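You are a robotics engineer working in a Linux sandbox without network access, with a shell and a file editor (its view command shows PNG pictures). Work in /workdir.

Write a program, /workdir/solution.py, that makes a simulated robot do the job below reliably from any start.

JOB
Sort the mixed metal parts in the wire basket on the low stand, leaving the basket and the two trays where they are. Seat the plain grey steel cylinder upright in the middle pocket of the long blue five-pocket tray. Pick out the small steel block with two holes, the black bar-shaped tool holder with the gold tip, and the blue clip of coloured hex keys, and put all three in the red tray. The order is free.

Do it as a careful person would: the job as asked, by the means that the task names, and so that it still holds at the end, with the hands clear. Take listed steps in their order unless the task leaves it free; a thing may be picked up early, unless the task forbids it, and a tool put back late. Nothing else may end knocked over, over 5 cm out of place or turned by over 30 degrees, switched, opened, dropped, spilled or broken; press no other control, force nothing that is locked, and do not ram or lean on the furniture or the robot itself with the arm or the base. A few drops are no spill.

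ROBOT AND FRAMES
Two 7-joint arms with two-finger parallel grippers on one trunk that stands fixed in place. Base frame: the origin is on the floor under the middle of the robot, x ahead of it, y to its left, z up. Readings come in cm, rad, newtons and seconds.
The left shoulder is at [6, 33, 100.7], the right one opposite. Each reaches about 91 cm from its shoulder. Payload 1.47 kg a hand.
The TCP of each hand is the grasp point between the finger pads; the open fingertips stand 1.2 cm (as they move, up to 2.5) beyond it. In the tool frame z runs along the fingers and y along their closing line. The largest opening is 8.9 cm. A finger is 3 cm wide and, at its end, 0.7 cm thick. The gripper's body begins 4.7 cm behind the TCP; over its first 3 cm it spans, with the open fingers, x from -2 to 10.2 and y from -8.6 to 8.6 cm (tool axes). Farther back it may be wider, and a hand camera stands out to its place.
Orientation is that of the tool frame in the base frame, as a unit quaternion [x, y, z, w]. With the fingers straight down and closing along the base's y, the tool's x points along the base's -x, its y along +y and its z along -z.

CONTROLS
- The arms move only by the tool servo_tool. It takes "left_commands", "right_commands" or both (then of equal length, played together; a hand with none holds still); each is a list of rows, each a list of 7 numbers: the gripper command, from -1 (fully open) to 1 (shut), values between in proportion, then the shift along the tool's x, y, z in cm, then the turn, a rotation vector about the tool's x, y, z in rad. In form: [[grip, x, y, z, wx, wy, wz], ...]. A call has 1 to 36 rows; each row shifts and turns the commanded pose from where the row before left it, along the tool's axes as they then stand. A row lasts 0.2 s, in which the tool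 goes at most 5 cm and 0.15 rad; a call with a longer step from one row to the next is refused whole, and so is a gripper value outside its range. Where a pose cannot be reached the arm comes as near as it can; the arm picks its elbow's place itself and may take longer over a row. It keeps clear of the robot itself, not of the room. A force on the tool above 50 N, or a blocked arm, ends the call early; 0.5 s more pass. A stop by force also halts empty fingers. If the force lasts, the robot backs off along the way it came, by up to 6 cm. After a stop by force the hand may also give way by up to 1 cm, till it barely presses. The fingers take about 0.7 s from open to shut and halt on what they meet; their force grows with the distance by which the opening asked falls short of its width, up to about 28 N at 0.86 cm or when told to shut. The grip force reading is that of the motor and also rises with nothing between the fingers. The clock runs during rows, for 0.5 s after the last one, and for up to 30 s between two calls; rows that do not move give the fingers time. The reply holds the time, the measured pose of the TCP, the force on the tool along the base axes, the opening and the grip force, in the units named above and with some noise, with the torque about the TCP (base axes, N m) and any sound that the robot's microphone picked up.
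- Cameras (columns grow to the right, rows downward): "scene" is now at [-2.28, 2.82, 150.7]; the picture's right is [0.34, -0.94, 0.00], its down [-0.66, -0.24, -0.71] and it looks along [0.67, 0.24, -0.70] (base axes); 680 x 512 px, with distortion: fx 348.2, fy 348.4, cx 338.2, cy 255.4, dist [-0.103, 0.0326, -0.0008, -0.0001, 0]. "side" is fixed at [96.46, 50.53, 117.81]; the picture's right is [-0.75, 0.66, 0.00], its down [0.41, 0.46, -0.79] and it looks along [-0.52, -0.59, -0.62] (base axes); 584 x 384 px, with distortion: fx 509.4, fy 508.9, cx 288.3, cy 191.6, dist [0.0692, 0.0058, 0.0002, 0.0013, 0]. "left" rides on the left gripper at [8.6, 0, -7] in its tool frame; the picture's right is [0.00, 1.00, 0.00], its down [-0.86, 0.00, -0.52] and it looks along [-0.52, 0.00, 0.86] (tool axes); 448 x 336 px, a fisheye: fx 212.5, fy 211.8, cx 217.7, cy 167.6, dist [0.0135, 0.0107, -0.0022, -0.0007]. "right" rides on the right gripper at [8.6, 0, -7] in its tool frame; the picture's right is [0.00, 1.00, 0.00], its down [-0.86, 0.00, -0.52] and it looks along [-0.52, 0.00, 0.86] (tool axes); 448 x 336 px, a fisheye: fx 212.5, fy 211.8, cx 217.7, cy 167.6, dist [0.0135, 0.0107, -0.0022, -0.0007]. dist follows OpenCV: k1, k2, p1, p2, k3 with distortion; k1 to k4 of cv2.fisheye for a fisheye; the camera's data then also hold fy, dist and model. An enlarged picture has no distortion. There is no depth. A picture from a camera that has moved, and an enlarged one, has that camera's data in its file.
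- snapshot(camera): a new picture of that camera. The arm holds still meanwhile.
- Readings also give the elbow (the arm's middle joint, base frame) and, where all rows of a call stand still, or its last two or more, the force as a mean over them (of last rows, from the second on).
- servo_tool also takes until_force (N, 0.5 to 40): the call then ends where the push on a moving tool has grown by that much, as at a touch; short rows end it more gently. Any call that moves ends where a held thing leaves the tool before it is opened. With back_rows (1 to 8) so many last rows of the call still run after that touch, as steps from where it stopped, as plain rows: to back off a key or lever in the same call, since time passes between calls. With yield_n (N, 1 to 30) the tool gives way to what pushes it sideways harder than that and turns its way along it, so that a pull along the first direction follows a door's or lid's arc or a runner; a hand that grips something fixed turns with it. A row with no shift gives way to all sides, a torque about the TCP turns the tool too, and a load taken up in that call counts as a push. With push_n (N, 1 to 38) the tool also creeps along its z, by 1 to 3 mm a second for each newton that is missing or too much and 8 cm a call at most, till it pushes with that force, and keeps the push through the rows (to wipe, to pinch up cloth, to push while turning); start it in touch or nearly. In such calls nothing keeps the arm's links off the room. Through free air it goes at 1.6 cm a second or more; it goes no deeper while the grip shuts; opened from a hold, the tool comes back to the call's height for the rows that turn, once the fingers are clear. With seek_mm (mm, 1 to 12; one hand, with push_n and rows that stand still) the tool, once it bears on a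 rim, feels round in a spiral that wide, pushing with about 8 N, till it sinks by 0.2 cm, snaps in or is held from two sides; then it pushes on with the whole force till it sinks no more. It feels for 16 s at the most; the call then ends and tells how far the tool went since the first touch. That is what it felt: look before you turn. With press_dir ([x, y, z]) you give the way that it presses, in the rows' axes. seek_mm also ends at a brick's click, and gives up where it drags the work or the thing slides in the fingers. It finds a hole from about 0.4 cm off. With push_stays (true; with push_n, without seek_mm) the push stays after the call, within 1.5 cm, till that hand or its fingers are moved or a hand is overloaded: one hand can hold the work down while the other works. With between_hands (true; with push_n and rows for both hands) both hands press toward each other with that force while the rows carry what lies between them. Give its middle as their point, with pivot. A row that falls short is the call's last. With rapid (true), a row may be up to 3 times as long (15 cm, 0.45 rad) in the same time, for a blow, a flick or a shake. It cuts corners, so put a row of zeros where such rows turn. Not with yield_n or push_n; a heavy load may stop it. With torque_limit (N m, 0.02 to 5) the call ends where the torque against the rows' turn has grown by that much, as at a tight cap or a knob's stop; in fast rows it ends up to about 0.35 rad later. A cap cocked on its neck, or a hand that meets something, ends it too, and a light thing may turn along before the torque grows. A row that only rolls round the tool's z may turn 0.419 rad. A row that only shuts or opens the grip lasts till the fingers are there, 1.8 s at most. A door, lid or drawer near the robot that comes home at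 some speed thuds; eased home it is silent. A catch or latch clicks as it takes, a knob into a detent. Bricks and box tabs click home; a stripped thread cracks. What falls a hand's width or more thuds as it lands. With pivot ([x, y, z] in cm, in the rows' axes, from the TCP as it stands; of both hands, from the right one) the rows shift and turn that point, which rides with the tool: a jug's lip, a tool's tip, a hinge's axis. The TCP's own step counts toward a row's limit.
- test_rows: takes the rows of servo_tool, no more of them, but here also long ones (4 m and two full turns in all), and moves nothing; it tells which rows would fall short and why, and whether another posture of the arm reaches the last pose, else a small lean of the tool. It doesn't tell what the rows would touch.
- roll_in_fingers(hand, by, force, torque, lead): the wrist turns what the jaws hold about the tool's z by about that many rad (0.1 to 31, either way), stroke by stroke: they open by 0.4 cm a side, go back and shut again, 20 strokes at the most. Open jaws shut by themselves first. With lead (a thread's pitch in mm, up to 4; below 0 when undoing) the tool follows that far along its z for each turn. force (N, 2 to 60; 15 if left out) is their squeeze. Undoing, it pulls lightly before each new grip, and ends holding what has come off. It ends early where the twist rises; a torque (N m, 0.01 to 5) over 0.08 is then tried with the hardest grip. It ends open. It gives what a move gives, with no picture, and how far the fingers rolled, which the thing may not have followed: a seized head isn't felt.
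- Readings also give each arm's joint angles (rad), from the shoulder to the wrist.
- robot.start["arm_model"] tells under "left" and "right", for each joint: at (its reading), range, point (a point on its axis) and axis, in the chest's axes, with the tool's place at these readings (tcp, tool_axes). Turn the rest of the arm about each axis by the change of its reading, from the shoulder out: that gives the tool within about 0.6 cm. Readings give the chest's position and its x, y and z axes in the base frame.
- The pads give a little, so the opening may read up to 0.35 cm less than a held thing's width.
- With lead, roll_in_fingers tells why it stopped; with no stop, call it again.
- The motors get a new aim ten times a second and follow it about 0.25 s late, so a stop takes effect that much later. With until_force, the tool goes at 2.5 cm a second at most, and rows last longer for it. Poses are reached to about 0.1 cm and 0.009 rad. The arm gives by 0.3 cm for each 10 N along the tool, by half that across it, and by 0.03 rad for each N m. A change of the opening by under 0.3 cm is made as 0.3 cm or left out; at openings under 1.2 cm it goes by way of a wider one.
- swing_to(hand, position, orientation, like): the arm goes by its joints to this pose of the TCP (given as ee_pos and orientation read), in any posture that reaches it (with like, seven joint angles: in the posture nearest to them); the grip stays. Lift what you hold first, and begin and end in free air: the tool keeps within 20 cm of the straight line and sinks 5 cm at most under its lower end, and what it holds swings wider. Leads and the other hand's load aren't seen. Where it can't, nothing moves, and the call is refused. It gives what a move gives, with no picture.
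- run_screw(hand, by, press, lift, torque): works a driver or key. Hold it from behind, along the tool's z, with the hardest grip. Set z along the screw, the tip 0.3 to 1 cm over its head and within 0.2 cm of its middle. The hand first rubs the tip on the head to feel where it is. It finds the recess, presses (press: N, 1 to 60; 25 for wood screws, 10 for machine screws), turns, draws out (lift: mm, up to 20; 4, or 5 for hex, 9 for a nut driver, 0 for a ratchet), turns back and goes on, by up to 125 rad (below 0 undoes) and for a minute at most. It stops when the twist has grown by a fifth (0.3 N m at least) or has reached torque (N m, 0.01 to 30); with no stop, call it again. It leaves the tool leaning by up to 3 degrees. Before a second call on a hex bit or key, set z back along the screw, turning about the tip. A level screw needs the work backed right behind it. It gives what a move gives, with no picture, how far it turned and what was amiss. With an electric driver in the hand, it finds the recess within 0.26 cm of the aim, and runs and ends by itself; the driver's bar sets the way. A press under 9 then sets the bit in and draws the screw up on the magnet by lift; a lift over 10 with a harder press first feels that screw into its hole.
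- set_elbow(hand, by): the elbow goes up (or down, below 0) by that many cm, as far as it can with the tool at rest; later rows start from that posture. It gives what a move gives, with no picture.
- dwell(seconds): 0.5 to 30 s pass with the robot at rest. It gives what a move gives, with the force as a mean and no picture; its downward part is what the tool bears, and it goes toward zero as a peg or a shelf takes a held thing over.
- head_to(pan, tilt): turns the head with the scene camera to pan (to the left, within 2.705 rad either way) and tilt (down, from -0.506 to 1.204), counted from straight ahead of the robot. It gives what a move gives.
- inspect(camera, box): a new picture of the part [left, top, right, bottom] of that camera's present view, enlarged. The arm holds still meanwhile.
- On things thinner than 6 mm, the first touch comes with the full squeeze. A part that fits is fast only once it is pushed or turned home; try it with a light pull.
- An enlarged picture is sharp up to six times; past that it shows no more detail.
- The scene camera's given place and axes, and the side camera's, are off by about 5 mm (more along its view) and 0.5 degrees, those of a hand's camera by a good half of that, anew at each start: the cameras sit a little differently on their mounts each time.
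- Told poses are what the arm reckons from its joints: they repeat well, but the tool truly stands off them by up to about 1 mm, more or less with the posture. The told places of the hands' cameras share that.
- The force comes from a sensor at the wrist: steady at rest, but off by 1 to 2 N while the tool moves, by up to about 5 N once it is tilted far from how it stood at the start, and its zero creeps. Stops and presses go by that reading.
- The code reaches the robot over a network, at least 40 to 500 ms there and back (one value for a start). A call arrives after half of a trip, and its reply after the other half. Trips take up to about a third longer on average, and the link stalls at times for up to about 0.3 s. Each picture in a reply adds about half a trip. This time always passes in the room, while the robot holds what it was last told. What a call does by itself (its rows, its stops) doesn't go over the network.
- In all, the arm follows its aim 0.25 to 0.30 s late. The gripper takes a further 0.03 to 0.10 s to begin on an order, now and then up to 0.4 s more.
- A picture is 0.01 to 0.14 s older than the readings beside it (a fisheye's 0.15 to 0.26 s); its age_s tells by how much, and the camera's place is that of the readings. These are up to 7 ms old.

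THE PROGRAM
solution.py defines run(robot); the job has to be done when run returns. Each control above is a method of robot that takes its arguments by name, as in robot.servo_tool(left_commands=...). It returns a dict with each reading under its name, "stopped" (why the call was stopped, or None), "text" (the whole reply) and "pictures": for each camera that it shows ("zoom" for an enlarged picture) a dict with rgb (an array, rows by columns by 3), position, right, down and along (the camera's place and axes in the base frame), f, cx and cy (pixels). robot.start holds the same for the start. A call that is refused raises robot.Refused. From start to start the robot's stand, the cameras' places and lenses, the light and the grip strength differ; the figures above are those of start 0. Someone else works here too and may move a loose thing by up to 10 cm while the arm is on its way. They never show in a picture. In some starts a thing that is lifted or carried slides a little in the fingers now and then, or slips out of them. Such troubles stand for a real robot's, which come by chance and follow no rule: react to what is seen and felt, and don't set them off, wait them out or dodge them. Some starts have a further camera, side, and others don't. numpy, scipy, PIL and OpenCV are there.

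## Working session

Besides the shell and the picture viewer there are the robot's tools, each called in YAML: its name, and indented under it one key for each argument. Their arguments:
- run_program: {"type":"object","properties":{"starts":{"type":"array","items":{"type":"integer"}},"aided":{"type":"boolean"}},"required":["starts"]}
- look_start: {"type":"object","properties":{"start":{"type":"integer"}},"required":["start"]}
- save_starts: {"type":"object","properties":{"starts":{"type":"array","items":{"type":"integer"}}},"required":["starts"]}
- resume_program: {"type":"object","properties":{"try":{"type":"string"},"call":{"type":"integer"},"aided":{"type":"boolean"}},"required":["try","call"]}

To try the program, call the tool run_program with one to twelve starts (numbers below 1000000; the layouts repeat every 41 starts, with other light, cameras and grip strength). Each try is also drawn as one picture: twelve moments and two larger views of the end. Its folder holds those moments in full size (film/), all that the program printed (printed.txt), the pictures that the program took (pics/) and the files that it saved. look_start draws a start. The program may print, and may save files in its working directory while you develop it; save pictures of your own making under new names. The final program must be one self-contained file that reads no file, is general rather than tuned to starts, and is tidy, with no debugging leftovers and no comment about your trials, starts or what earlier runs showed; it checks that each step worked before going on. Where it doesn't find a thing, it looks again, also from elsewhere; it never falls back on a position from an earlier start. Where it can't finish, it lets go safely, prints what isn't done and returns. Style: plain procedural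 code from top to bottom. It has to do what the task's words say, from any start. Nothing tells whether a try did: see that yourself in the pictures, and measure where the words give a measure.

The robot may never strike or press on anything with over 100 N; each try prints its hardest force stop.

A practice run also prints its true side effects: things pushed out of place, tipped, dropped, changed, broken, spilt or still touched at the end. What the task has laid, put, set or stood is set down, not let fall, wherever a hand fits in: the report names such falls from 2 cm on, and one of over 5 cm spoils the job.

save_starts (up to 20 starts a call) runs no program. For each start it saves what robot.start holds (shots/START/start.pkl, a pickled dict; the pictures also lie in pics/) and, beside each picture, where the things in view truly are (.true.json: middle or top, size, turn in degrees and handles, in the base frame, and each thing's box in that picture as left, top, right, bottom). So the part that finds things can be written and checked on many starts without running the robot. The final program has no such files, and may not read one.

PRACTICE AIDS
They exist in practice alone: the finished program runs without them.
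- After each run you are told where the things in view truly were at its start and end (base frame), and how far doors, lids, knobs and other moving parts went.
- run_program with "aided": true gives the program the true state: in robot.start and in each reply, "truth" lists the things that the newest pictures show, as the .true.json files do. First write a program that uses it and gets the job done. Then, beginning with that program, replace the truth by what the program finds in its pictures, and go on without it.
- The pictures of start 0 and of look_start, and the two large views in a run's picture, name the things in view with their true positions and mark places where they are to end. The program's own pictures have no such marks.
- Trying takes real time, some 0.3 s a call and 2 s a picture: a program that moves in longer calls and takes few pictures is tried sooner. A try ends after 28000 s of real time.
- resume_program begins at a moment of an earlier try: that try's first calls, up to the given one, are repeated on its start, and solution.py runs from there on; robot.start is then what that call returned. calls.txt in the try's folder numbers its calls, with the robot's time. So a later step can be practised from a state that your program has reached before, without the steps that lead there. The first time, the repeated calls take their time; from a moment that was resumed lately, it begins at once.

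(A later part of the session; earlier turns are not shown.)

```bash
cd /workdir && cat src/g_task.py
```

```text
# ---------------------------------------------------------------- the steps of the job


def take(job, name, plan):
    """Look once more from above the part, go down, shut the fingers on it, lift it and see that it came along."""
    hand, grasp = plan.hand, plan.grasp
    use_hand(job, hand)
    opening = grasp.opening + grasp.play
    on_part = np.linalg.inv(job.poses[name]) @ grasp.tool
    above = raised(grasp.tool, HOVER)
    approach(job, hand, [above, grasp.tool, above, raised(plan.tool, HOVER), plan.tool], opening)
    confirm(job, zoom(job, hand, around(job, name, 2.5)), name)
    tool = job.poses[name] @ on_part
    if not move(job, hand, [raised(tool, HOVER), tool], TOUCH, step=0.5):
        if np.linalg.norm((job.tool[hand] - tool)[:3, 3]) > 0.4:
            raise Trouble(f"the hand met something on its way down to the {WORDS[name]}")
        rise(job, hand, 0.2)
    held = shift(*(np.linalg.inv(job.tool[hand]) @ tool)[:3, 3] * [1, 0, 1]) @ grasp.held
    tool = job.tool[hand]
    if abs(set_opening(job, hand, 0.0) - grasp.width) > 0.35:
        set_opening(job, hand, opening)
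        raise Trouble(f"the fingers did not close on the {WORDS[name]} as they should")
    job.load = SimpleNamespace(name=name, hand=hand, held=held, taken=held, width=grasp.width)
    rise(job, hand, 3.0)
    if look_at_load(job) > 1.0:
        lower(job, hand, tool, 0.0)
        release(job, RELEASE)
        raise Slip(f"the {WORDS[name]} has slid in the fingers")


def release(job, play):
    hand, width = job.load.hand, job.load.width
    job.load = None
    set_opening(job, hand, width + play)
    rise(job, hand)


def aim_at(job, places, limit):
    """The best of the places for the load as it now sits in the fingers; a slight swing need not be made good."""
    load, way = job.load, difference(job.load.taken, job.load.held)
    options = [SimpleNamespace(held=held, cost=cost, width=load.width, tool=job.tool[load.hand]) for held, cost in
               ((load.held, 0.0), (shift(*way[:3]) @ load.taken, 12 * np.linalg.norm(way[3:])))]
    pairs = best_pairs(job, load.name, load.hand, options, places, slack=0.15)
    if not pairs or pairs[0].cost > limit:
        raise Slip(f"the {WORDS[load.name]} has shifted too far in the fingers")
    return pairs[0]


def put_in_tray(job, plan):
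    """Line the part up with the tray and lower it; if it lands on something, try a little aside."""
    name, hand, limit = job.load.name, job.load.hand, plan.cost - plan.grasp.cost + 2.5
    travel(job, hand, raised(plan.tool, HOVER + 0.4))
    for aside, allowed in ((0.0, 0.6), (0.2, 0.6), (-0.2, 0.6), (0.0, 1.5)):
        look_at_load(job, "red")
        plan = aim_at(job, tray_places(job, name), limit)
        across = tray_frame(job)[:3, 1] * TRAY_SIDE["keys"]
        tool = shift(*(aside * across)) @ plan.tool
        way = [raised(tool, HOVER + 0.4)]
        if name == "holder":
            # The gap is narrow: come down clear of the clip, then lean on the clip's side to miss the block.
            wide, tool = shift(*(-0.35 * across)) @ tool, shift(*(0.1 * across)) @ tool
            way = [raised(wide, HOVER + 0.4), raised(wide, 1.15), raised(tool, 1.05)]
        height = lower(job, hand, tool, 0.0 if plan.drop else 0.5, way)
        if height < allowed and height + plan.drop < 1.8:
            release(job, RELEASE)
            return
        rise(job, hand, HOVER + 0.4 - height)
    raise Trouble(f"the {WORDS[name]} met something on its way into the tray")


def put_in_pocket(job, plan):
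    """Line the cylinder up with the pocket and lower it; if it lands on a wall, try a little aside."""
    hand = job.load.hand
    travel(job, hand, raised(plan.tool, 2.4))
    for aside in [(0, 0), (0, 0), (0.18, 0), (-0.18, 0), (0, 0.18), (0, -0.18)]:
        look_at_load(job, "blue")
        tool = shift(*(job.poses["blue"][:3, :2] @ aside)) @ aim_at(job, final_places(job, "cylinder"), 3.0).tool
        if lower(job, hand, tool, 0.8, [raised(tool, 1.9)]) < 0.6:
            release(job, 1.6)
            return
        rise(job, hand, 0.8)
    raise Trouble("the cylinder does not go into the pocket")


def put_on_floor(job, plan, places):
    hand = job.load.hand
    travel(job, hand, raised(plan.tool, 2.6))
    look_at_load(job)
    tool = aim_at(job, places, np.inf).tool
    travel(job, hand, raised(tool, 2.4))
    lower(job, hand, tool, 1.0)
    release(job, RELEASE)


def move_part(job, name):
    """Take a part one move nearer to where it belongs. A grasp that came to nothing is shunned afterwards."""
    job.tries[name] += 1
    plan, stops = plan_part(job, name, 0.7 * (job.stops[name] + 1) ** 2)
    try:
        take(job, name, plan)
        if stops is not None:
            put_on_floor(job, plan, stops)
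            job.stops[name] += 1
        elif name == "cylinder":
            put_in_pocket(job, plan)
        else:
            put_in_tray(job, plan)
    except Trouble as trouble:
        if not isinstance(trouble, Slip):
            job.failed_grasps.append(plan.grasp.tool)
            job.stops[name] = 0
        raise


def slide_part(job, name):
    job.slides[name] += 1
    plan = plan_slide(job, name)
    if not plan:
        return
    hand = plan.hand
    use_hand(job, hand)
    on_tray = np.linalg.inv(job.poses["red"]) @ [plan.start, plan.end]
    approach(job, hand, [raised(plan.start, HOVER + 0.4), plan.start, plan.end], plan.wide)
    confirm(job, zoom(job, hand, around(job, "red", 2.5)), "red")
    start, end = job.poses["red"] @ on_tray
    if not move(job, hand, [raised(start, HOVER + 0.4), start], TOUCH, step=0.4):
        if np.linalg.norm((job.tool[hand] - start)[:3, 3]) > 0.4:
            raise Trouble(f"the hand met something beside the {WORDS[name]}")
        rise(job, hand, 0.3)
    end = raised(end, (job.tool[hand] - start)[2, 3])
    move(job, hand, [end], SHOVE, step=0.1, opening=max(plan.narrow - 0.3, 0))
    if plan.narrow:
        set_opening(job, hand, job.now[hand + "_width"] + 0.8)
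    else:
        move(job, hand, [nudged(job.tool[hand], 0.2 * difference(end, start))])
    rise(job, hand)


def recover(job):
    """After a trouble: set down whatever is still held, on a free place or else right below, and take the hand away."""
    hand = job.hand
    job.now = job.robot.dwell(seconds=1.0)
    job.tool[hand] = tool_pose(job.now, hand)
    if job.load and abs(job.now[hand + "_width"] - job.load.width) < 0.5:
        try:
            places = floor_places(job, job.load.name)
            put_on_floor(job, aim_at(job, places, np.inf), places)
        except (Trouble, job.robot.Refused) as trouble:
            print("Trouble:", trouble)
            job.now = job.robot.dwell(seconds=1.0)
    held, job.load = job.load, None
    if held and job.now[hand + "_width"] > 0.8:
        move(job, hand, [raised(job.tool[hand], job.basket[2, 3] + 2.5 - job.tool[hand][2, 3])], TOUCH, step=0.3)
        set_opening(job, hand, job.now[hand + "_width"] + RELEASE)
    move(job, hand, [raised(job.tool[hand], HOVER)], step=1.0)
    park(job, hand)


def is_placed(job, name):
    if not job.poses.keys() >= {name, *TRAYS} or (job.load and job.load.name == name):
        return False
    if name == "cylinder":
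        off = job.poses[name][:3, 3] - pocket_pose(job)[:3, 3]
        return np.hypot(off[0], off[1]) < 0.5 and abs(off[2]) < 0.6 and abs(job.poses[name][2, 2]) > 0.99
    corners = tray_corners(job, name)
    return np.all(np.abs(corners[:, :2]) < SIZE["red"][:2] / 2 + 0.5) and corners[:, 2].mean() < SIZE["red"][2]


def next_step(job):
    """The step to do next and the part that it is for, or None when nothing more can be done."""
    waiting = [name for name in PARTS if not is_placed(job, name)]
    for name in TRAY_SIDE:
        if name not in waiting and "holder" in waiting and job.slides[name] < 3 and wall_gap(job, name) > 0.25:
            return slide_part, name
    waiting = [name for name in waiting if name in job.poses and job.tries[name] < 12]
    return (move_part, min(waiting, key=lambda name: job.tries[name] // 6)) if waiting else None


def sort_parts(job):
    """Look, do one step, and look again, till everything is in its place; then take the hand away."""
    troubled = False
    for _ in range(45):
        try:
            if troubled:
                recover(job)
            troubled = False
            survey(job)
            step = next_step(job)
            if not step:
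                break
            step[0](job, step[1])
        except (Trouble, job.robot.Refused) as trouble:
            print("Trouble:", trouble)
            troubled = True
    if troubled:
        recover(job)
    park(job, job.hand)


def run(robot):
    job = SimpleNamespace(robot=robot, now=robot.start, hand="right", load=None, basket=None, poses={}, mounts={},
                          tool={hand: tool_pose(robot.start, hand) for hand in SHOULDER},
                          opening=dict.fromkeys(SHOULDER, FULL_OPENING), edges=edge_models(),
                          tries=Counter(), stops=Counter(), slides=Counter(), failed_grasps=[])
    try:
        ready_arms(job)
        find_basket(job)
        for hand in SHOULDER:
            calibrate(job, hand)
        measure_basket(job)
        measure_floor(job, survey(job))
        sort_parts(job)
    except (Trouble, robot.Refused) as trouble:
        print("Trouble:", trouble)
    missing = [WORDS[name] for name in PARTS if not is_placed(job, name)]
    print("Not in place: " + ", ".join(missing) if missing else "All four parts are in their places.")
```

```bash
cd /workdir && cat src/e_move.py src/f_look.py
```

```text
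# ---------------------------------------------------------------- moving


def tool_pose(reading, hand):
    pose = shift(*reading[hand + "_ee_pos"])
    pose[:3, :3] = Rotation.from_quat(reading[hand + "_orientation"]).as_matrix()
    return pose


def grip_command(opening):
    return float(np.clip(1 - 2 * opening / FULL_OPENING, -1, 1))


def set_opening(job, hand, opening):
    """Open or close the fingers, and tell how far apart they are then."""
    job.opening[hand] = opening
    job.now = job.robot.servo_tool(**{hand + "_commands": [[grip_command(opening)] + [0.0] * 6] * 3})
    return job.now[hand + "_width"]


def move(job, hand, way, guard=None, step=3.0, opening=None):
    """Go straight through the poses of the way, and tell whether the last one was reached.

    With a guard, the hand stops where it meets that force. With an opening, the fingers go there meanwhile.
    """
    poses = [job.tool[hand]]
    for goal in way:
        poses += between(poses[-1], goal, step, 0.12)
    openings = np.linspace(job.opening[hand], job.opening[hand] if opening is None else opening, len(poses))
    job.opening[hand] = openings[-1]
    rows = []
    for before, after, width in zip(poses, poses[1:] + poses[-1:], [*openings[1:], openings[-1]]):
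        rows.append([grip_command(width), *map(float, difference(np.eye(4), np.linalg.inv(before) @ after))])
    for first in range(0, len(rows), 36):
        job.now = job.robot.servo_tool(**{hand + "_commands": rows[first:first + 36]},
                                       **({"until_force": guard} if guard else {}))
        if job.now["stopped"]:
            break
    job.tool[hand] = tool_pose(job.now, hand)
    if job.load and job.load.hand == hand:
        job.poses[job.load.name] = job.tool[hand] @ job.load.held
        if abs(job.now[hand + "_width"] - job.load.width) > 0.5:
            raise Slip(f"the {WORDS[job.load.name]} has slipped from the fingers")
    error = difference(job.tool[hand], way[-1])
    return not job.now["stopped"] and np.linalg.norm(error[:3]) < 1.0 and np.linalg.norm(error[3:]) < 0.05


def route(job, hand, goal):
    """The lowest way up, across and down that the arm reaches and that keeps hand and load clear."""
    start, load = job.tool[hand], job.load if job.load and job.load.hand == hand else None
    width, joints = load.width if load else job.opening[hand], np.array(job.now[hand + "_joint angles"])

    def clear(poses, room, sag):
        boxes = surroundings(job, without=[load.name] if load else [], room=room)
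        spare = min(spare_reach(hand, poses).min() + 0.2, hand_gaps(job, hand, poses, width, boxes).min() + 0.1)
        return spare > 0 and (not load or thing_gaps(load.name, raised(poses, -sag) @ load.held, boxes).min() > 0)

    for lift, inward, about in product(np.arange(0, 20), (0, 4, 8), (0, np.pi)):
        level = max(start[2, 3], goal[2, 3]) + lift
        first, last = raised(start, level - start[2, 3]), raised(goal, level - goal[2, 3])
        middle = nudged(first, difference(first, last) / 2)
        middle = nudged(middle, np.r_[inward * unit(SHOULDER[hand] - middle[:3, 3]) * [1, 1, 0], 0, 0, about])
        across = [first] + between(first, middle, 1.5, 0.1) + between(middle, last, 1.5, 0.1)
        upright = [raised(end, rise) for end in (start, goal) for rise in np.arange(HOVER, level - end[2, 3], 1.5)]
        way = [first, middle, last, goal]
        if clear(np.array(across), 0.9, SAG) and clear(np.array(upright + [first]), 0.0, 0.0):
            if arm_room(job, hand, joints, [start] + way) > min(0.0, arm_room(job, hand, joints, [start] * 2) - 0.1):
                return way
    raise Trouble(f"the {hand} hand finds no free way")


def travel(job, hand, goal):
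    """Go to a pose by a free route, feeling the way wherever the hand is down among the things."""
    way = route(job, hand, goal)
    low = job.basket[2, 3] + 12
    if way[0][2, 3] < low:
        legs = [(way[:1], None), (way[1:], BUMP)]
    elif goal[2, 3] < low:
        legs = [(way[:3] + [raised(goal, low - goal[2, 3])], None), ([goal], BUMP)]
    else:
        legs = [(way, None)]
    for leg, guard in legs:
        if not move(job, hand, leg, guard):
            raise Trouble(f"the {hand} hand was stopped on its way")


def swing(job, hand, tool, like):
    job.now = job.robot.swing_to(hand=hand, position=tool[:3, 3].tolist(), like=list(map(float, like)),
                                 orientation=Rotation.from_matrix(tool[:3, :3]).as_quat().tolist())
    job.tool[hand] = tool_pose(job.now, hand)


def approach(job, hand, work, opening):
    """Go to the first of the poses of some work; high above it, set the elbow so that the wrist stays clear in all."""
    gate = raised(work[0], job.basket[2, 3] + GATE_HEIGHT - work[0][2, 3])
    travel(job, hand, gate)
    set_opening(job, hand, opening)
    joints = np.array(job.now[hand + "_joint angles"])
    options = [joints] + postures(job, hand, joints)
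    rooms = np.array([arm_room(job, hand, option, [gate] + work) for option in options])
    best = np.argmax(np.minimum(rooms, 2.0) - [0.6 * abs(option[2]) + 0.3 * (option is not joints) for option in options])
    if rooms[best] < 0:
        raise Trouble(f"the {hand} wrist would come too near the basket")
    if best:
        swing(job, hand, gate, options[best])
    travel(job, hand, work[0])


def rise(job, hand, height=HOVER):
    if not move(job, hand, [raised(job.tool[hand], height)], step=1.0):
        raise Trouble(f"the {hand} hand was stopped on its way up")


def lower(job, hand, tool, beyond, way=()):
    """Go down a way to a pose, and up to so far beyond, until something is felt; tell how high above it that is."""
    if move(job, hand, [*way, raised(tool, 0.6)], TOUCH, step=0.4):
        move(job, hand, [raised(tool, -beyond)], TOUCH, step=0.12)
    return job.tool[hand][2, 3] - tool[2, 3]


def parked(hand):
    return shift(42, SHOULDER[hand][1], PARK_HEIGHT) @ lean(0)


def lift_out(job, hand):
    move(job, hand, [raised(job.tool[hand], max(PARK_HEIGHT - job.tool[hand][2, 3], 0))])
    if job.tool[hand][2, 3] < PARK_HEIGHT - 3:
        raise Trouble(f"the {hand} hand does not get up high enough")


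def park(job, hand):
    """Lift a hand straight up, and swing it aside into the arm's usual posture."""
    lift_out(job, hand)
    swing(job, hand, parked(hand), ELBOW_UP)


def ready_arms(job):
    """Lift both hands, draw them back out of the head's view, and turn their cameras ahead."""
    for hand in SHOULDER:
        lift_out(job, hand)
    for hand in SHOULDER:
        move(job, hand, [shift(*(parked(hand) - job.tool[hand])[:3, 3]) @ job.tool[hand]])
        swing(job, hand, parked(hand), ELBOW_UP)


def use_hand(job, hand):
    """Only one hand is over the basket at a time."""
    if job.hand != hand:
        park(job, job.hand)
        job.hand = hand

# ---------------------------------------------------------------- looking


def camera_mount(job, hand):
    """The told pose of a hand's camera in the tool's frame."""
    return np.linalg.inv(tool_pose(job.robot.start, hand)) @ camera_pose(job.robot.start["pictures"][hand])


def zoom(job, hand, points):
    """An enlarged view, by a hand's camera, of the part of its picture that holds these points."""
    lens = job.robot.start["pictures"][hand]
    pixels, frame = project(lens, job.tool[hand] @ camera_mount(job, hand), points), np.array(lens["rgb"].shape[1::-1])
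    low, high = np.maximum(pixels.min(0), 0), np.minimum(pixels.max(0), frame)
    side = int(np.clip((high - low).max(), 100, frame.min()))
    corner = np.clip((low + high - side) / 2, 0, frame - side).astype(int)
    picture = job.robot.inspect(camera=hand, box=[*corner.tolist(), *(corner + side).tolist()])["pictures"]["zoom"]
    return view_of(job, hand, picture, picture["position"][2] - job.basket[2, 3])


def around(job, name, margin):
    """The corners of a thing and its surroundings; of the long tray only its three middle pockets."""
    return carried(job.poses[name], CORNERS * (np.minimum(SIZE[name] / 2, 8.5) + [margin, margin, 0]))


def find_basket(job):
    """Turn the head till it sees a basket's rim with both trays inside."""
    for pan, tilt in HEAD_TURNS:
        job.now = job.robot.head_to(pan=pan, tilt=tilt)
        rows, columns = job.robot.start["pictures"]["scene"]["rgb"].shape[:2]
        box = [columns // 6, rows // 6, columns * 5 // 6, rows * 5 // 6]
        views = [view_of(job, "scene", job.robot.inspect(camera="scene", box=box)["pictures"]["zoom"], 115)]
        rims = [search(job, views, "basket", shift(65, 0, height), (60, 75), 2 * RIM) for height in range(45, 90, 3)]
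        poses = [fit(job, views, "basket", raised(rim, -RIM[2]), LEVEL, WIDE)
                 for _, rim in sorted(rims, key=lambda found: -found[0])[:4]]
        basket = max(poses, key=lambda pose: match(job, views, "basket", pose))
        if all(search(job, views, tray, raised(basket, SIZE[tray][2]), RIM[:2], SIZE[tray])[0] > 0.1 for tray in TRAYS):
            job.basket = basket if basket[:3, 1] @ (basket[:3, 3] - SHOULDER["right"]) > 0 else basket @ turn(z=np.pi)
            return
    raise Trouble("the basket with the two trays is not to be seen")


def calibrate(job, hand):
    """Find where a hand's camera really sits, from how it sees the open fingers against several backgrounds."""
    mount, views = camera_mount(job, hand), []
    for tilt in (0.8, 0.6, 0.4):
        move(job, hand, [parked(hand) @ turn(y=tilt)], opening=FULL_OPENING)
        views.append(zoom(job, hand, carried(job.tool[hand], CORNERS * [2, 6, 2])))
        views[-1].pose, views[-1].hand = mount, []
    move(job, hand, [parked(hand)])
    fingers = fit(job, views, "fingers", np.eye(4), FREE[:3], (*COARSE, 0.5, 0.5, 0.25))
    if np.linalg.norm(fingers[:3, 3]) < 1.2:
        job.mounts[hand] = np.linalg.inv(fingers @ mount) @ mount


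def viewpoint(job, x, y, height=26.0):
    """A pose from which the right hand's camera looks down into the basket, drawn in to where the arm reaches."""
    tool = job.basket @ shift(x, y, height) @ turn(z=np.pi / 2) @ lean(0.44)
    inward = unit((SHOULDER["right"] - tool[:3, 3]) * [1, 1, 0])
    poses = np.array([shift(*(inward * way)) @ tool for way in range(30)])
    return poses[np.argmax(spare_reach("right", poses) >= 2)]


def measure_basket(job):
    """The head tells the basket's place only roughly; measure its rim with the right hand's camera."""
    views = []
    for x in (-8, 4):
        travel(job, "right", viewpoint(job, x, -10, 32))
        picture = job.robot.snapshot(camera="right")["pictures"]["right"]
        views.append(view_of(job, "right", picture, picture["position"][2] - job.basket[2, 3] - RIM[2]))
    poses = [fit(job, views, "basket", raised(job.basket, change), LEVEL, WIDE + COARSE + FINE) for change in (0, -2, 2)]
    job.basket = max(poses, key=lambda pose: match(job, views, "basket", pose))


def survey(job):
    """Find everything in the basket anew; while something does not show clearly, look from more places."""
    use_hand(job, "right")
    views = []
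    for pair in VIEWPOINTS:
        for x, y in pair:
            travel(job, "right", viewpoint(job, x, y))
            set_opening(job, "right", FULL_OPENING)
            views += [zoom(job, "right", carried(job.basket, CORNERS * [14, 15, 0] + [half, 0, 2])) for half in (11, -11)]
        before, job.poses, least = job.poses, {}, 1.0
        for name in (*TRAYS, "cylinder", "keys", "holder", "block"):
            pose, score = locate(job, views, name, before.get(name))
            least = min(least, score)
            if score > FAINT:
                job.poses[name] = pose
        if least > CLEAR:
            break
    if not all(tray in job.poses for tray in TRAYS):
        raise Trouble("the two trays are not to be seen")
    return views


def measure_floor(job, views):
    """Set the height of the basket's floor by the trays that stand on it."""
    change = np.mean([(fit(job, views, tray, job.poses[tray], LEVEL, FINE * 2) - job.poses[tray])[2, 3] for tray in TRAYS])
    job.basket = raised(job.basket, change)


def remeasure(job, view, name):
    """Take a thing's pose from a close view, and tell whether it is still about where it was."""
    before = job.poses[name]
    pose, score = refit(job, [view], name, [before], FLAT)
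    _, rival = refit(job, [view], name, [shift(*(way * before[:3, 0])) @ before for way in (2, -2, 4, -4)], FLAT)
    still = score > max(FAINT, 0.88 * rival) and farthest_move(name, before, pose) < 0.9
    if still:
        job.poses[name] = pose
    return still


def confirm(job, view, name):
    """Make sure of a thing's pose before acting on it; with the red tray, of the parts in it too."""
    if not remeasure(job, view, name):
        raise Trouble(f"the {WORDS[name]} is not where it was")
    for part in PARTS:
        if name == "red" and part in job.poses and is_placed(job, part) and is_over(job, "red", job.poses[part]):
            remeasure(job, view, part)


def look_at_load(job, *trays):
    """Measure how the load sits in the fingers, and from the same spot the tray below; tell how far the load shifted."""
    load, tool = job.load, job.tool[job.load.hand]
    expected = tool @ load.held
    pose = locate_held(job, zoom(job, load.hand, around(job, load.name, 1.2)), load.name, tool, expected)
    # The pads keep the load in their middle, so what it seems to be off sideways is the camera's error.
    centring = shift(*(tool[:3, 1] * (tool[:3, 1] @ (expected - pose)[:3, 3])))
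    job.poses[load.name] = centring @ pose
    load.held = np.linalg.inv(tool) @ job.poses[load.name]
    for tray in trays:
        view = zoom(job, load.hand, around(job, tray, 2.0))
        view.pose = centring @ view.pose
        confirm(job, view, tray)
    return farthest_move(load.name, expected, job.poses[load.name])
```

```bash
cd /workdir && cat src/c_vision.py
```

```text
# ---------------------------------------------------------------- the things' edges, as the cameras see them


def runs_between(start, end, length):
    """Evenly spaced values from start to end, in runs that cover at most 2 cm of the length each."""
    count = int(np.ceil(length / 2.0 - 1e-6))
    share = (np.arange(count * RUN).reshape(count, RUN, 1) + 0.5) / max(count * RUN, 1)
    return start + share * (np.asarray(end) - start)


def slab(colour, half, radius=0.0, pose=np.eye(4)):
    """The edges of a box with rounded upright corners; one without height is a mark on a face.

    Each edge is a run of points, the normals of the two faces that meet there and the way outward, a length, a colour.
    """
    def facing(angle):
        return np.concatenate([np.cos(angle), np.sin(angle), 0 * angle], -1)

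    height = half[2] * UP
    middles = np.array([[1, 1, 0], [-1, 1, 0], [-1, -1, 0], [1, -1, 0], [1, 1, 0]]) * (np.array(half) - radius)
    outline, edges = [], []
    for quarter, (middle, following) in enumerate(zip(middles, middles[1:])):
        angles = np.linspace(quarter, quarter + 1, 9 if radius else 2)[:, None] * np.pi / 2
        outline += [(middle + radius * normals, normals)
                    for normals in facing(runs_between(angles[0], angles[-1], radius * np.pi / 2))]
        outline += [(points + radius * facing(angles[-1]), facing(angles[-1]))
                    for points in runs_between(middle, following, np.linalg.norm(following - middle))]
        for one, other in zip(facing(angles), facing(angles[1:])):
            edges += [(middle + radius * unit(one + other) + points, one, other, one + other)
                      for points in runs_between(-height, height, 2 * half[2])]
    for points, normals in outline:
        if half[2]:
            edges += [(points + s * height, normals, s * UP, normals + s * UP) for s in (1, -1)]
        else:
            edges += [(points, UP, UP, normals)]
    return [(carried(pose, points), [(normal + 0 * points) @ pose[:3, :3].T for normal in normals],
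             np.linalg.norm(np.diff(points, axis=0), axis=1).sum(), COLOURS.index(colour)) for points, *normals in edges]


def edge_models():
    """The edges of everything that is looked for, each in its own frame; the fingers are fully open."""
    sideways = turn(x=np.pi / 2)
    slabs = {
        "keys": [slab("blue", (5.22, 1.33, 0.23), 0.25, shift(y=y) @ sideways) for y in (1.55, -1.55)]
        + [slab("yellow", (3.8, 0.36, 0.2), 0.0, shift(-0.5, -0.85, 0.95))],
        "block": [slab("grey", SIZE["block"] / 2 - 0.03)]
        + [slab("dark", (0.59, 0.59, 0), 0.59, shift(x, 0, 0.9)) for x in (0.72, -1.48)],
        "holder": [slab("dark", SIZE["holder"] / 2), slab("yellow", (0.6, 0.6, 0.15), 0.0, shift(5.6, -0.3, 1.15))],
        "cylinder": [slab("grey", (2.22, 2.22, 2.93), 2.22)],
        "red": [slab("red", SIZE["red"] / 2, 1.1), slab("any", (8.2, 4.2, 0), 0.8, shift(z=2))],
        "blue": [slab("blue", SIZE["blue"] / 2)]
        + [slab("any", (2.38, 2.4, 0), 0.0, shift(5.06 * k, 0, 0.8)) for k in range(-2, 3)],
        "basket": [slab("shine", (RIM[0], 0.35, 0.35), 0.0, shift(0, s * RIM[1], RIM[2])) for s in (1, -1)]
        + [slab("shine", (0.35, RIM[1], 0.35), 0.0, shift(s * RIM[0], 0, RIM[2])) for s in (1, -1)],
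        "fingers": [slab("black", (1.45, 1.86, 0), 0.3, shift(0, s * 4.47, -0.83) @ turn(x=s * np.pi / 2)) for s in (1, -1)]
        + [slab("black", (1.5, 0.23, 0.6), 0.0, shift(0, s * 4.98, 0.45)) for s in (1, -1)],
    }
    return {name: [np.array(column) for column in zip(*sum(parts, []))] for name, parts in slabs.items()}


# ---------------------------------------------------------------- pictures


def camera_pose(picture):
    pose = shift(*picture["position"])
    pose[:3, :3] = np.column_stack([picture["right"], picture["down"], picture["along"]])
    return pose


def project(picture, camera, points):
    """The pixels at which a camera in this pose sees the points."""
    local = carried(np.linalg.inv(camera), points)
    if picture.get("model") == "fisheye":
        angle = np.arctan2(np.linalg.norm(local[..., :2], axis=-1, keepdims=True), local[..., 2:])
        flat = unit(local[..., :2]) * angle * np.polyval([*picture["dist"][::-1], 1], angle ** 2)
    else:
        flat = local[..., :2] / np.maximum(local[..., 2:], 0.1)
    return flat * [picture["f"], picture.get("fy", picture["f"])] + [picture["cx"], picture["cy"]]


def colour_maps(rgb, scale):
    """How much each pixel looks like each of the COLOURS; scale is in pixels per cm. Steel is told from mesh as plain."""
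    def above(value, level, spread):
        return np.clip(0.5 + (value - level) / spread, 0, 1)

    def disc(size):
        return cv2.getStructuringElement(cv2.MORPH_ELLIPSE, (2 * max(int(size * scale / 2), 2) + 1,) * 2)

    r, g, b = cv2.split(cv2.GaussianBlur(rgb, (0, 0), max(0.6, 0.03 * scale)))
    grey = (r + g + b) / 3
    red, blue = above((r - g - abs(g - b)) / (r + 25), 0.2, 0.2), above((b - r) / (b + 150), 0.1, 0.05)
    yellow = above((np.minimum(r, g) - b) / (r + 40), 0.25, 0.16)
    green = above((g - np.maximum(r, b)) / (g + 40), 0.12, 0.1)
    wires = cv2.morphologyEx(grey, cv2.MORPH_TOPHAT, disc(0.45)) / (grey + 25)
    mesh = cv2.morphologyEx(cv2.morphologyEx(wires, cv2.MORPH_CLOSE, disc(0.65)), cv2.MORPH_OPEN, disc(0.45))
    plain = 1 - np.max([above(mesh / (np.percentile(mesh, 80) + 0.01), 0.42, 0.4), red, blue, yellow, green], 0)
    dark = plain * above(4 * (b - g) - g, -30, 24) * above(-g, -90, 20)
    shine = above(cv2.morphologyEx(grey, cv2.MORPH_TOPHAT, disc(2.2)), 60, 100) * above(grey, 130, 100)
    return cv2.merge([red, blue, yellow, plain, dark, shine, above(-grey, -25, 50)])


def view_of(job, camera, picture, distance):
    """A picture balanced on its grey parts, with its camera's pose, its colour maps, and the hand that is in it."""
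    rgb = picture["rgb"].astype(np.float32)
    neutral = rgb[np.ptp(rgb, axis=2) < 0.3 * rgb.max(2)]
    rgb *= 128 / neutral[neutral[:, 1] >= np.median(neutral[:, 1])].mean(0)
    hand = []
    if camera in SHOULDER:
        hand = [(job.tool[camera] @ shift(*middle), half + 0.15)
                for middle, half in zip(*hand_shape(job.now[camera + "_width"]))]
    return SimpleNamespace(picture=picture, pose=camera_pose(picture) @ job.mounts.get(camera, np.eye(4)), hand=hand,
                           rgb=np.sqrt(rgb / 255), maps=colour_maps(rgb, picture["f"] / distance))


def sample(view, image, points):
    """The image's values at points of the room; not a number where they are outside the picture."""
    pixels = project(view.picture, view.pose, points).astype(np.float32)
    values = cv2.remap(image, pixels.reshape(-1, *pixels.shape[-2:]), None, cv2.INTER_LINEAR, borderValue=[np.nan] * 4)
    return values.reshape(*pixels.shape[:-1], -1)


def covered(view, points, boxes, depth):
    """Which points' lines of sight meet a box before this share of the way to them."""
    found = np.zeros(points.shape[:-1], bool)
    for pose, half in boxes:
        eye = (view.pose[:3, 3] - pose[:3, 3]) @ pose[:3, :3]
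        way = (points - view.pose[:3, 3]) @ pose[:3, :3] + 1e-9
        middle, spread = -eye / way, np.abs(half / way)
        enter = (middle - spread).max(-1)
        found |= (enter > 0) & (enter < np.minimum((middle + spread).min(-1), depth))
    return found


# ---------------------------------------------------------------- fitting a thing's edges to pictures


def edge_clues(job, view, name, pose, offsets, fine):
    """For each visible run of edge: how much the picture changes at offsets across it, how a step of the pose
    moves it, and its length; also the length of all runs in the picture, hidden or not.

    A coarse look wants the thing's colour to end at its outline; a fine one takes any change at any edge.
    """
    points, normals, lengths, colours = job.edges[name]
    points, normals = carried(pose, points), normals @ pose[:3, :3].T
    sight = unit(points - view.pose[:3, 3])
    front = np.sum(normals[:, :2] * sight[:, None], -1) < 0
    bend = np.sum(normals[:, 0] * normals[:, 1], -1)
    seen = (front[:, 0] != front[:, 1]) | (front.all(1) & ((bend > 0.999) | (fine & (bend < 0.5))))
    seen &= (fine | (colours != COLOURS.index("any"))[:, None]) & np.isfinite(sample(view, view.rgb, points)[..., 0])
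    total = lengths @ seen.mean(1)
    seen[seen] = ~covered(view, points[seen], view.hand, np.inf)
    for other in job.poses.keys() - {name}:
        blends = not fine and other in ALIKE.get(name, ())
        depth = np.where(blends & (colours == colours[0]), np.inf, 0.99).repeat(seen.sum(1))
        seen[seen] = ~covered(view, points[seen], thing_boxes(other, job.poses[other]), depth)
    keep = seen.sum(1) > RUN / 2
    if not keep.any():
        return np.zeros((0, len(offsets))), np.zeros((0, 6)), np.zeros(0), [total]
    points, share = points[keep], (seen[keep] / seen[keep].sum(1, keepdims=True))[..., None]
    outward = unit(np.cross(np.gradient(points, axis=1), sight[keep]))
    outward *= np.where(np.sum(outward * normals[keep, 2], -1, keepdims=True) < 0, -1, 1)
    strips = points[:, :, None] + outward[:, :, None] * offsets[:, None]
    if fine:
        values = sample(view, view.rgb, strips)
        roughness = np.abs(np.diff(values, axis=1, prepend=values[:, 1:2])).mean(-1, keepdims=True)
        profile = np.sum(np.concatenate([values, 3 * roughness], -1) * share[..., None], 1)
        change = np.linalg.norm(gaussian_filter1d(profile, 2.5, 1, order=1, mode="nearest"), axis=-1) * 25
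    else:
        profile = np.sum(sample(view, view.maps, strips)[np.arange(keep.sum()), :, :, colours[keep]] * share, 1)
        change = -gaussian_filter1d(profile, 2.5, 1, order=1, mode="nearest") * 6.3
    slopes = np.sum(np.concatenate([outward, np.cross(points - pose[:3, 3], outward)], -1) * share, 1)
    return np.clip(np.nan_to_num(change), 0, 1), slopes, (lengths * seen.mean(1))[keep], [total]


def all_clues(job, views, *details):
    return map(np.concatenate, zip(*(edge_clues(job, view, *details) for view in views)))


def fit(job, views, name, pose, freedom, reaches=COARSE + FINE):
    """Move a pose, by the steps in the rows of freedom, till the thing's edges meet those in the views."""
    for reach in reaches:
        offsets = np.linspace(-reach, reach, 41)
        change, slopes, lengths, _ = all_clues(job, views, name, pose, offsets, reach in FINE)
        peaks = change * (change == maximum_filter1d(change, 5, 1))
        peaks[:, [0, -1]] = 0
        slopes, step = slopes @ freedom.T, np.zeros(len(freedom))
        for spread in np.geomspace(reach, reach / 5, 6):
            weights = peaks * np.exp(-0.5 * ((offsets - (slopes @ step)[:, None]) / spread) ** 2)
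            weighted = slopes.T * lengths * weights.max(1) ** 2
            step = np.linalg.solve(weighted @ slopes + 0.1 * np.eye(len(step)), weighted @ offsets[weights.argmax(1)])
        pose = nudged(pose, step @ freedom)
    return pose


def match(job, views, name, pose):
    """How well the thing's outline and edges in this pose show in the views, from 0 to 1."""
    score = 1.0
    for fine in (False, True):
        change, _, lengths, totals = all_clues(job, views, name, pose, np.linspace(-1, 1, 41) * (0.7 if fine else 1), fine)
        score *= change[:, 20] @ lengths / (0.7 * lengths.sum() + 0.3 * totals.sum() + 2)
    return np.sqrt(score)


def search(job, views, name, frame, area, size):
    """The pose in the frame's level plane, within the area, in which a flat outline of this size is seen best."""
    cell = 0.8 if name == "basket" else 0.3
    grid = np.stack(np.meshgrid(*(np.arange(-half, half, cell) for half in area), [0.0]), -1)[:, :, 0]
    points, layers = carried(frame, grid), []
    for view in views:
        layer = sample(view, view.maps, points)
        own = layer[..., job.edges[name][3][0]]
        for other in job.poses.keys() & ALIKE.get(name, ()):
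            own *= ~covered(view, points, thing_boxes(other, job.poses[other]), np.inf)
        layers.append(np.maximum(own, layer[..., job.edges[name][3][-1] % len(layer.T)]) if name == "keys" else own)
    seen = np.float32(np.nansum(layers, 0) / np.maximum(np.isfinite(layers).sum(0), 1))
    count = int(np.hypot(size[0], size[1]) / 2 / cell) + 5
    patch = np.stack(np.meshgrid(*[np.arange(-count, count + 1) * cell] * 2), -1)
    radius = size[0] / 2 if size[0] == size[1] else 0.0
    best = -np.inf, None
    for yaw in [0.0] if radius else np.arange(0, np.pi, min(6 * cell / size[0], 0.15)):
        beyond = np.abs(patch @ turn(z=yaw)[:2, :2]) - size[:2] / 2 + radius
        distance = (np.linalg.norm(beyond, axis=-1) - radius if radius else beyond.max(-1)) / (1.4 * cell)
        weights = np.exp(-distance ** 2 / 2) * (1 - distance ** 2 if name == "basket" else -distance)
        scores = cv2.filter2D(seen, -1, weights / np.abs(weights).sum(), borderType=cv2.BORDER_CONSTANT)
        if scores.max() > best[0]:
            best = scores.max(), frame @ shift(*grid.reshape(-1, 3)[scores.argmax()]) @ turn(z=yaw)
    return best


def resting(job, name, pose):
    """The pose nearest to this one in which the thing lies flat on the basket's floor or on a tray's."""
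    level = job.basket[2, 3]
    if name in PARTS and any(tray in job.poses and is_over(job, tray, pose) for tray in TRAYS):
        level += FLOOR
    top = lying_frames(name, pose)[0][0][:3, 2]
    flat = nudged(pose, np.r_[0, 0, 0, unit(np.cross(top, UP)) * np.arccos(min(top[2], 1))])
    return raised(flat, level + half_height(name, flat) - flat[2, 3])


def is_over(job, tray, poses):
    return np.all(np.abs((np.linalg.inv(job.poses[tray]) @ poses)[..., :2, 3]) < SIZE[tray][:2] / 2, axis=-1)


def farthest_move(name, pose, other):
    """How far apart two poses of a thing are at its corners, or for the cylinder at the ends of its axis."""
    corners = CORNERS * SIZE[name] / 2 * (UP if name == "cylinder" else 1)
    return np.linalg.norm(carried(pose, corners) - carried(other, corners), axis=1).max()


def locate(job, views, name, expected):
    """A thing's pose in the basket and how well it shows. It is taken to lie flat unless that clearly fits worse."""
    def score(pose):
        return match(job, views, name, pose)

    ways, flips = [turn()], [turn()]
    if name == "cylinder":
        ways += [turn(y=np.pi / 2)]
    elif name in PARTS:
        ways, flips = ways + [turn(x=np.pi / 2)], [turn(x=x) @ turn(z=z) for x, z in product((0, np.pi), repeat=2)]
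    guesses = [] if expected is None else [expected]
    for way, level in product(ways, (0.0, 2.0) if name in PARTS else (0.0,)):
        size = np.abs(way[:3, :3].round()) @ SIZE[name]
        top = search(job, views, name, raised(job.basket, level + size[2]), RIM[:2] - 1, size)[1]
        guesses += [raised(top, -size[2] / 2) @ way]
    flats, loose = [], []
    for guess in guesses:
        for found, pose, freedom in ((flats, resting(job, name, guess), FLAT), (loose, guess, FREE)):
            pose = fit(job, views, name, pose, FLAT, COARSE)
            found.append(fit(job, views, name, max((pose @ flip for flip in flips), key=score), freedom))
    loose = max(loose, key=score)
    flat = max(flats + [fit(job, views, name, resting(job, name, loose), FLAT)], key=score)
    if farthest_move(name, loose, flat) < 0.8 or score(flat) > 0.87 * score(loose):
        return flat, score(flat)
    return loose, score(loose)


def refit(job, views, name, guesses, freedom):
    """The best of the fits that start at these poses, and how well it shows."""
    poses = [fit(job, views, name, pose, freedom, reaches) for pose in guesses for reaches in (FINE, COARSE + FINE)]
    scores = [match(job, views, name, pose) for pose in poses]
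    return poses[np.argmax(scores)], max(scores)


def locate_held(job, view, name, tool, expected):
    """The pose of a thing between the pads, where it can slide down and swing."""
    view, pads = SimpleNamespace(**{**vars(view), "hand": []}), tool @ shift(z=1.5)
    across = np.r_[tool[:3, 1], 0, 0, 0]
    ahead = np.r_[unit(np.cross(tool[:3, 1], UP)), 0, 0, 0]
    swing = np.r_[np.cross(tool[:3, 1], (expected - pads)[:3, 3]), tool[:3, 1]]
    steady, score = refit(job, [view], name, [expected], np.array([ahead, across]))
    guesses = [raised(pads @ turn(y=angle) @ np.linalg.inv(pads) @ expected, -slide)
               for angle, slide in product((0, 0.25, -0.25, 0.5, -0.5), (0, 0.9, 1.8))]
    loose, better = refit(job, [view], name, guesses, np.array([across, FREE[2], 0.3 * swing]))
    return steady if score > 0.87 * better else loose
```

```bash
cd /workdir && cat dev/hooks.py dev/sab2.py dev/n.sh dev/build.sh dev/beside.py; ls; ls runs 2>/dev/null | tail -20
```

```text
# ---------------------------------------------------------------- DEV: notes and logs
import pickle, time, traceback
LOG=[]; NOTES=open('notes.txt','w'); STATE=SimpleNamespace(job=None,reply=None,tag='',truth={})
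np.set_printoptions(precision=2,suppress=True,linewidth=250)
TRUE={"hex key set":("keys",0),"spare chuck jaw":("block",-90),"turning tool holder":("holder",-90),"steel blank":("cylinder",0),"reject tray":("red",0),"pocket tray":("blue",0)}
def say(*a):
    NOTES.write(f"{STATE.job.now['time'] if STATE.job else 0:6.1f} "+' '.join(map(str,a))+'\n'); NOTES.flush()
_print=print
def print(*a): say('PRINT',*a,'|',(STATE.job.now.get('stopped') or '')[:90]); _print(*a)
def true_poses(r):
    T=r.get('truth') or []; T=T['things'] if isinstance(T,dict) else T; out={}
    for t in T:
        if t['name'] in TRUE:
            n,a=TRUE[t['name']]; P=shift(*t['centre'])@turn(z=np.radians(t['yaw']+a))
            out[n]=(P@shift(-.1,0,-.15) if n=='holder' else P,t['tilt'])
    return out
def uvz(job,P):
    L=np.linalg.inv(job.basket)@P; return f'(u{-L[0,3]:.1f} v{L[1,3]:.1f} z{L[2,3]:.1f} az{np.degrees(heading(P)):.0f} t{np.degrees(np.arcsin(np.clip(P[2,0],-1,1))):.0f})'
def off(n,P):
    if n not in STATE.truth: return ''
    T,tl=STATE.truth[n]; d=P[:3,3]-T[:3,3]; a=0 if n=='cylinder' else (np.degrees(heading(P)-heading(T))+90)%180-90
    t=np.degrees(np.arccos(min(np.abs(P[2,:3]).max(),1)))
    return f'**{d} a{a:.0f} t{t:.0f}/{tl}' if np.linalg.norm(d)>.35 or abs(a)>2.5 or abs(t-tl)>5 else f'e{np.hypot(d[0],d[1]):.2f}'
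class Watch:
    def __init__(s,robot): s.robot=robot
    def __getattr__(s,k):
        f=getattr(s.robot,k)
        if k in('start','Refused'): return f
        def g(**kw):
            r=f(**kw); STATE.reply=r
            if k in('inspect','snapshot'): STATE.truth.update(true_poses(r))
            extra=[a for a in r if 'leant' in a or 'sound' in a or 'heard' in a or 'short' in a]
            if extra: say('   !!',[(a,r[a]) for a in extra])
            if r.get('stopped') and 'as much as was asked' not in r['stopped']: say('   STOP',r['stopped'][:120])
            return r
        return g
def hook(name,before=None,after=None):
    f=globals()[name]
    def g(*a,**k):
        if before: before(*a,**k)
        r=f(*a,**k)
        if after: after(r,*a,**k)
        return r
    globals()[name]=g
def begin(job): STATE.job=job
def tag(t): return lambda job,*a: setattr(STATE,'tag',t(job,*a) if callable(t) else t)
def keep(v,job,camera,picture,distance):
    p=dict(picture); p['rgb']=cv2.imencode('.png',p['rgb'])[1]
    LOG.append(dict(tag=STATE.tag,hand=camera,pic=p,truth=STATE.reply.get('truth'),now={k:v for k,v in job.now.items() if k not in('pictures','truth','arm_model','text')},
        load=job.load and dict(vars(job.load)),poses=dict(job.poses),aim=dict(job.tool),basket=job.basket,mounts=dict(job.mounts)))
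SC={}
hook('ready_arms',begin); hook('view_of',None,keep)
hook('find_basket',tag('head'),lambda r,job: say('head basket',job.basket[:3,3],'%.1f'%np.degrees(heading(job.basket))))
hook('calibrate',tag('fingers'),lambda r,job,hand: say('mount',hand,job.mounts.get(hand,np.eye(4))[:3,3]))
hook('measure_basket',tag('wide'),lambda r,job: say('wide basket',job.basket[:3,3],'%.1f'%np.degrees(heading(job.basket))))
hook('measure_floor',None,lambda r,job,v: say('floor %.2f'%job.basket[2,3]))
hook('locate',None,lambda r,job,v,n,e: SC.update({n:r}))
def surveyed(r,job):
    say(f'survey #{len(LOG)-1} views {len(r)}',' '.join(f'| {n[:3]} {s:.2f} {off(n,P)}' for n,(P,s) in SC.items()))
    F=np.linalg.inv(tray_frame(job))
    say('    ',' '.join(n[:3]+(str((F@P)[:3,3].round(1))+'%.0f'%np.degrees(np.arcsin(P[2,0])) if n in PARTS[:3] and is_placed(job,n) else uvz(job,P)) for n,P in job.poses.items()))
hook('survey',tag('survey'),surveyed)
hook('plan_part',lambda *a: setattr(STATE,'t0',time.process_time()),lambda r,job,name,tol: say(f"PLAN {name} {r[0].hand} {'final' if r[1] is None else 'relay'} cost {r[0].cost:.2f} pick",uvz(job,r[0].grasp.tool),'place',uvz(job,r[0].tool),'drop',r[0].drop,'%.0fs'%(time.process_time()-STATE.t0)))
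hook('plan_slide',None,lambda r,job,name: say('SLIDE',name,r and (r.hand,uvz(job,r.start),'%.1f>%.1f'%(r.wide,r.narrow))))
hook('take',tag(lambda job,name,plan:'confirm '+name)); hook('slide_part',tag('confirm red'))
hook('refit',None,lambda r,job,v,n,g,f: SC.update({n:r}))
hook('remeasure',None,lambda r,job,v,n: say(f'    remeasure #{len(LOG)-1}',n,r,'%.2f'%SC[n][1],off(n,SC[n][0])))
hook('look_at_load',tag(lambda job,*a:'load '+job.load.name),lambda r,job,*a: say(f'    load #{len(LOG)-1}',job.load.name,'shift %.2f'%r,'swing %.0f'%np.degrees(np.linalg.norm(difference(job.load.taken,job.load.held)[3:])),off(job.load.name,job.poses[job.load.name])))
hook('aim_at',None,lambda r,job,p,l: say('    aim cost %.2f of %.2f'%(r.cost,l),uvz(job,r.tool),'drop',r.drop))
hook('lower',None,lambda r,*a: say('    lower %.2f'%r))
_run=run
def run(robot):
    try: _run(Watch(robot))
    except Exception: say(traceback.format_exc()); raise
    finally:
        pickle.dump(dict(log=LOG,start={k:v for k,v in robot.start.items() if k!='pictures'},lens={k:{a:b for a,b in v.items() if a!='rgb'} for k,v in robot.start['pictures'].items()}),open('log.pkl','wb'))

# ---------------------------------------------------------------- DEV: let each part go once over the trays, to practise recovery
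SAB=SimpleNamespace(done=set(),rng=None)
def sabotage(job,plan):
    name,hand=job.load.name,job.load.hand
    if SAB.rng is None: SAB.rng=np.random.default_rng(int(job.robot.start['pictures']['scene']['rgb'].sum()))
    if name in SAB.done: return
    SAB.done.add(name)
    way=route(job,hand,raised(plan.tool,2.4 if name=='cylinder' else HOVER+.4))
    a=between(way[0],way[1],.3,.05); poses=a+between(way[1],way[2],.3,.05)
    target=1.77+SIZE[name][1]/2+SAB.rng.uniform(-0.5,0.5)
    k=np.argmin([abs(-(np.linalg.inv(job.basket)@P@job.load.held)[0,3]-target) for P in poses])
    move(job,hand,[way[0]]+([way[1]] if k>=len(a) else [])+[poses[k]])
    say('SABOTAGE',name,uvz(job,job.poses[name]))
    width=job.load.width; job.load=None; set_opening(job,hand,width+1.2)
    raise Slip('let go on purpose')
hook('put_in_tray',sabotage); hook('put_in_pocket',sabotage)
# sh dev/n.sh RUN FROM TO : notes between two times, short
awk -v a=${2:-0} -v b=${3:-99999} '$1>=a && $1<=b' /workdir/runs/$1/notes.txt | grep -vE "remeasure.*(red|blue) True|mount|basket \[|floor 5" | sed -E -e 's/cyl\(u1[67][^)]*\) //' -e 's/hol\(u1[56][^)]*\) //' -e 's/blo\(u(6.9|7.0|7.1) v-(8|7.9)[^)]*\)//' -e 's/ \| stopped.*//' -e 's/\| [a-z]{3} [0-9.]+ e[0-9.]+ ?//g' -e 's/(blu|red)\(([^ ]+ [^ ]+) z[^ ]+ ([^ ]+) t-?0\)/\1(\2 \3)/g' -e 's/ +/ /g' | grep -vE "views 4 *$" | cut -c1-200
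# sh dev/build.sh [dev [extra hooks file]]
cd /workdir; cat src/a_head.py src/b_geom.py src/c_vision.py src/d_plan.py src/e_move.py src/f_look.py src/g_task.py > solution.py
if [ "$1" = dev ]; then cat dev/hooks.py $2 >> solution.py; fi
python3 -m py_compile solution.py; rm -rf __pycache__
"""parts that came down right beside the blue tray"""
exec(open('/workdir/dev/fuzz.py').read().split("for seed in range")[0])
for seed in range(seed0,seed0+count):
    rng=np.random.default_rng(seed); s='ABCD'[seed%4]; name=PARTS[(seed//4)%4]; job=mk(s); F=tray_frame(job)
    for n in PARTS[:PARTS.index(name)]: job.poses[n]=F@{'keys':shift(2.6,2.4,1.4),'block':shift(-4.85,-2.9,.9),'holder':shift(-2,-.5,1)}[n]
    yaw=np.radians(rng.choice([0,rng.uniform(-12,12)])); gap=rng.choice([0,rng.uniform(0,1)]); w=SIZE[name][1]/2*np.cos(yaw)+SIZE[name][0]/2*abs(np.sin(yaw))*(name!='cylinder')
    v={'keys':4.5,'block':-5,'holder':-1,'cylinder':3}[name]+rng.uniform(-2,2)
    P=job.basket@shift(-(-.93+2.7+gap+w),v,SIZE[name][2]/2)@turn(z=np.pi/2+yaw)
    job.poses[name]=P; t0=time.time(); head=f'{seed} {s} {name} gap {gap:.1f} yaw {np.degrees(yaw):.0f}'
    try:
        pair,stops=plan_part(job,name,.7); g=pair.grasp; L=np.linalg.inv(P)@g.tool
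        line=f"{pair.hand} {'final' if stops is None else 'relay'} {g.cost:.1f} w{g.width} roll {np.degrees(np.arcsin(g.tool[2,1])):.0f} "+uvz(job,g.tool)
    except Trouble as e: line='NOWAY'
    print(head,line,'%.0fs'%(time.time()-t0),flush=True)
dev
pics
runs
shots
solution.py
src
start0
tmp
021_start27
021_start28
022_start29
022_start30
022_start31
022_start32
022_start33
022_start34
022_start35
022_start36
022_start37
022_start38
022_start39
022_start40
023_start41
023_start42
023_start43
023_start44
023_start47
023_start51
```

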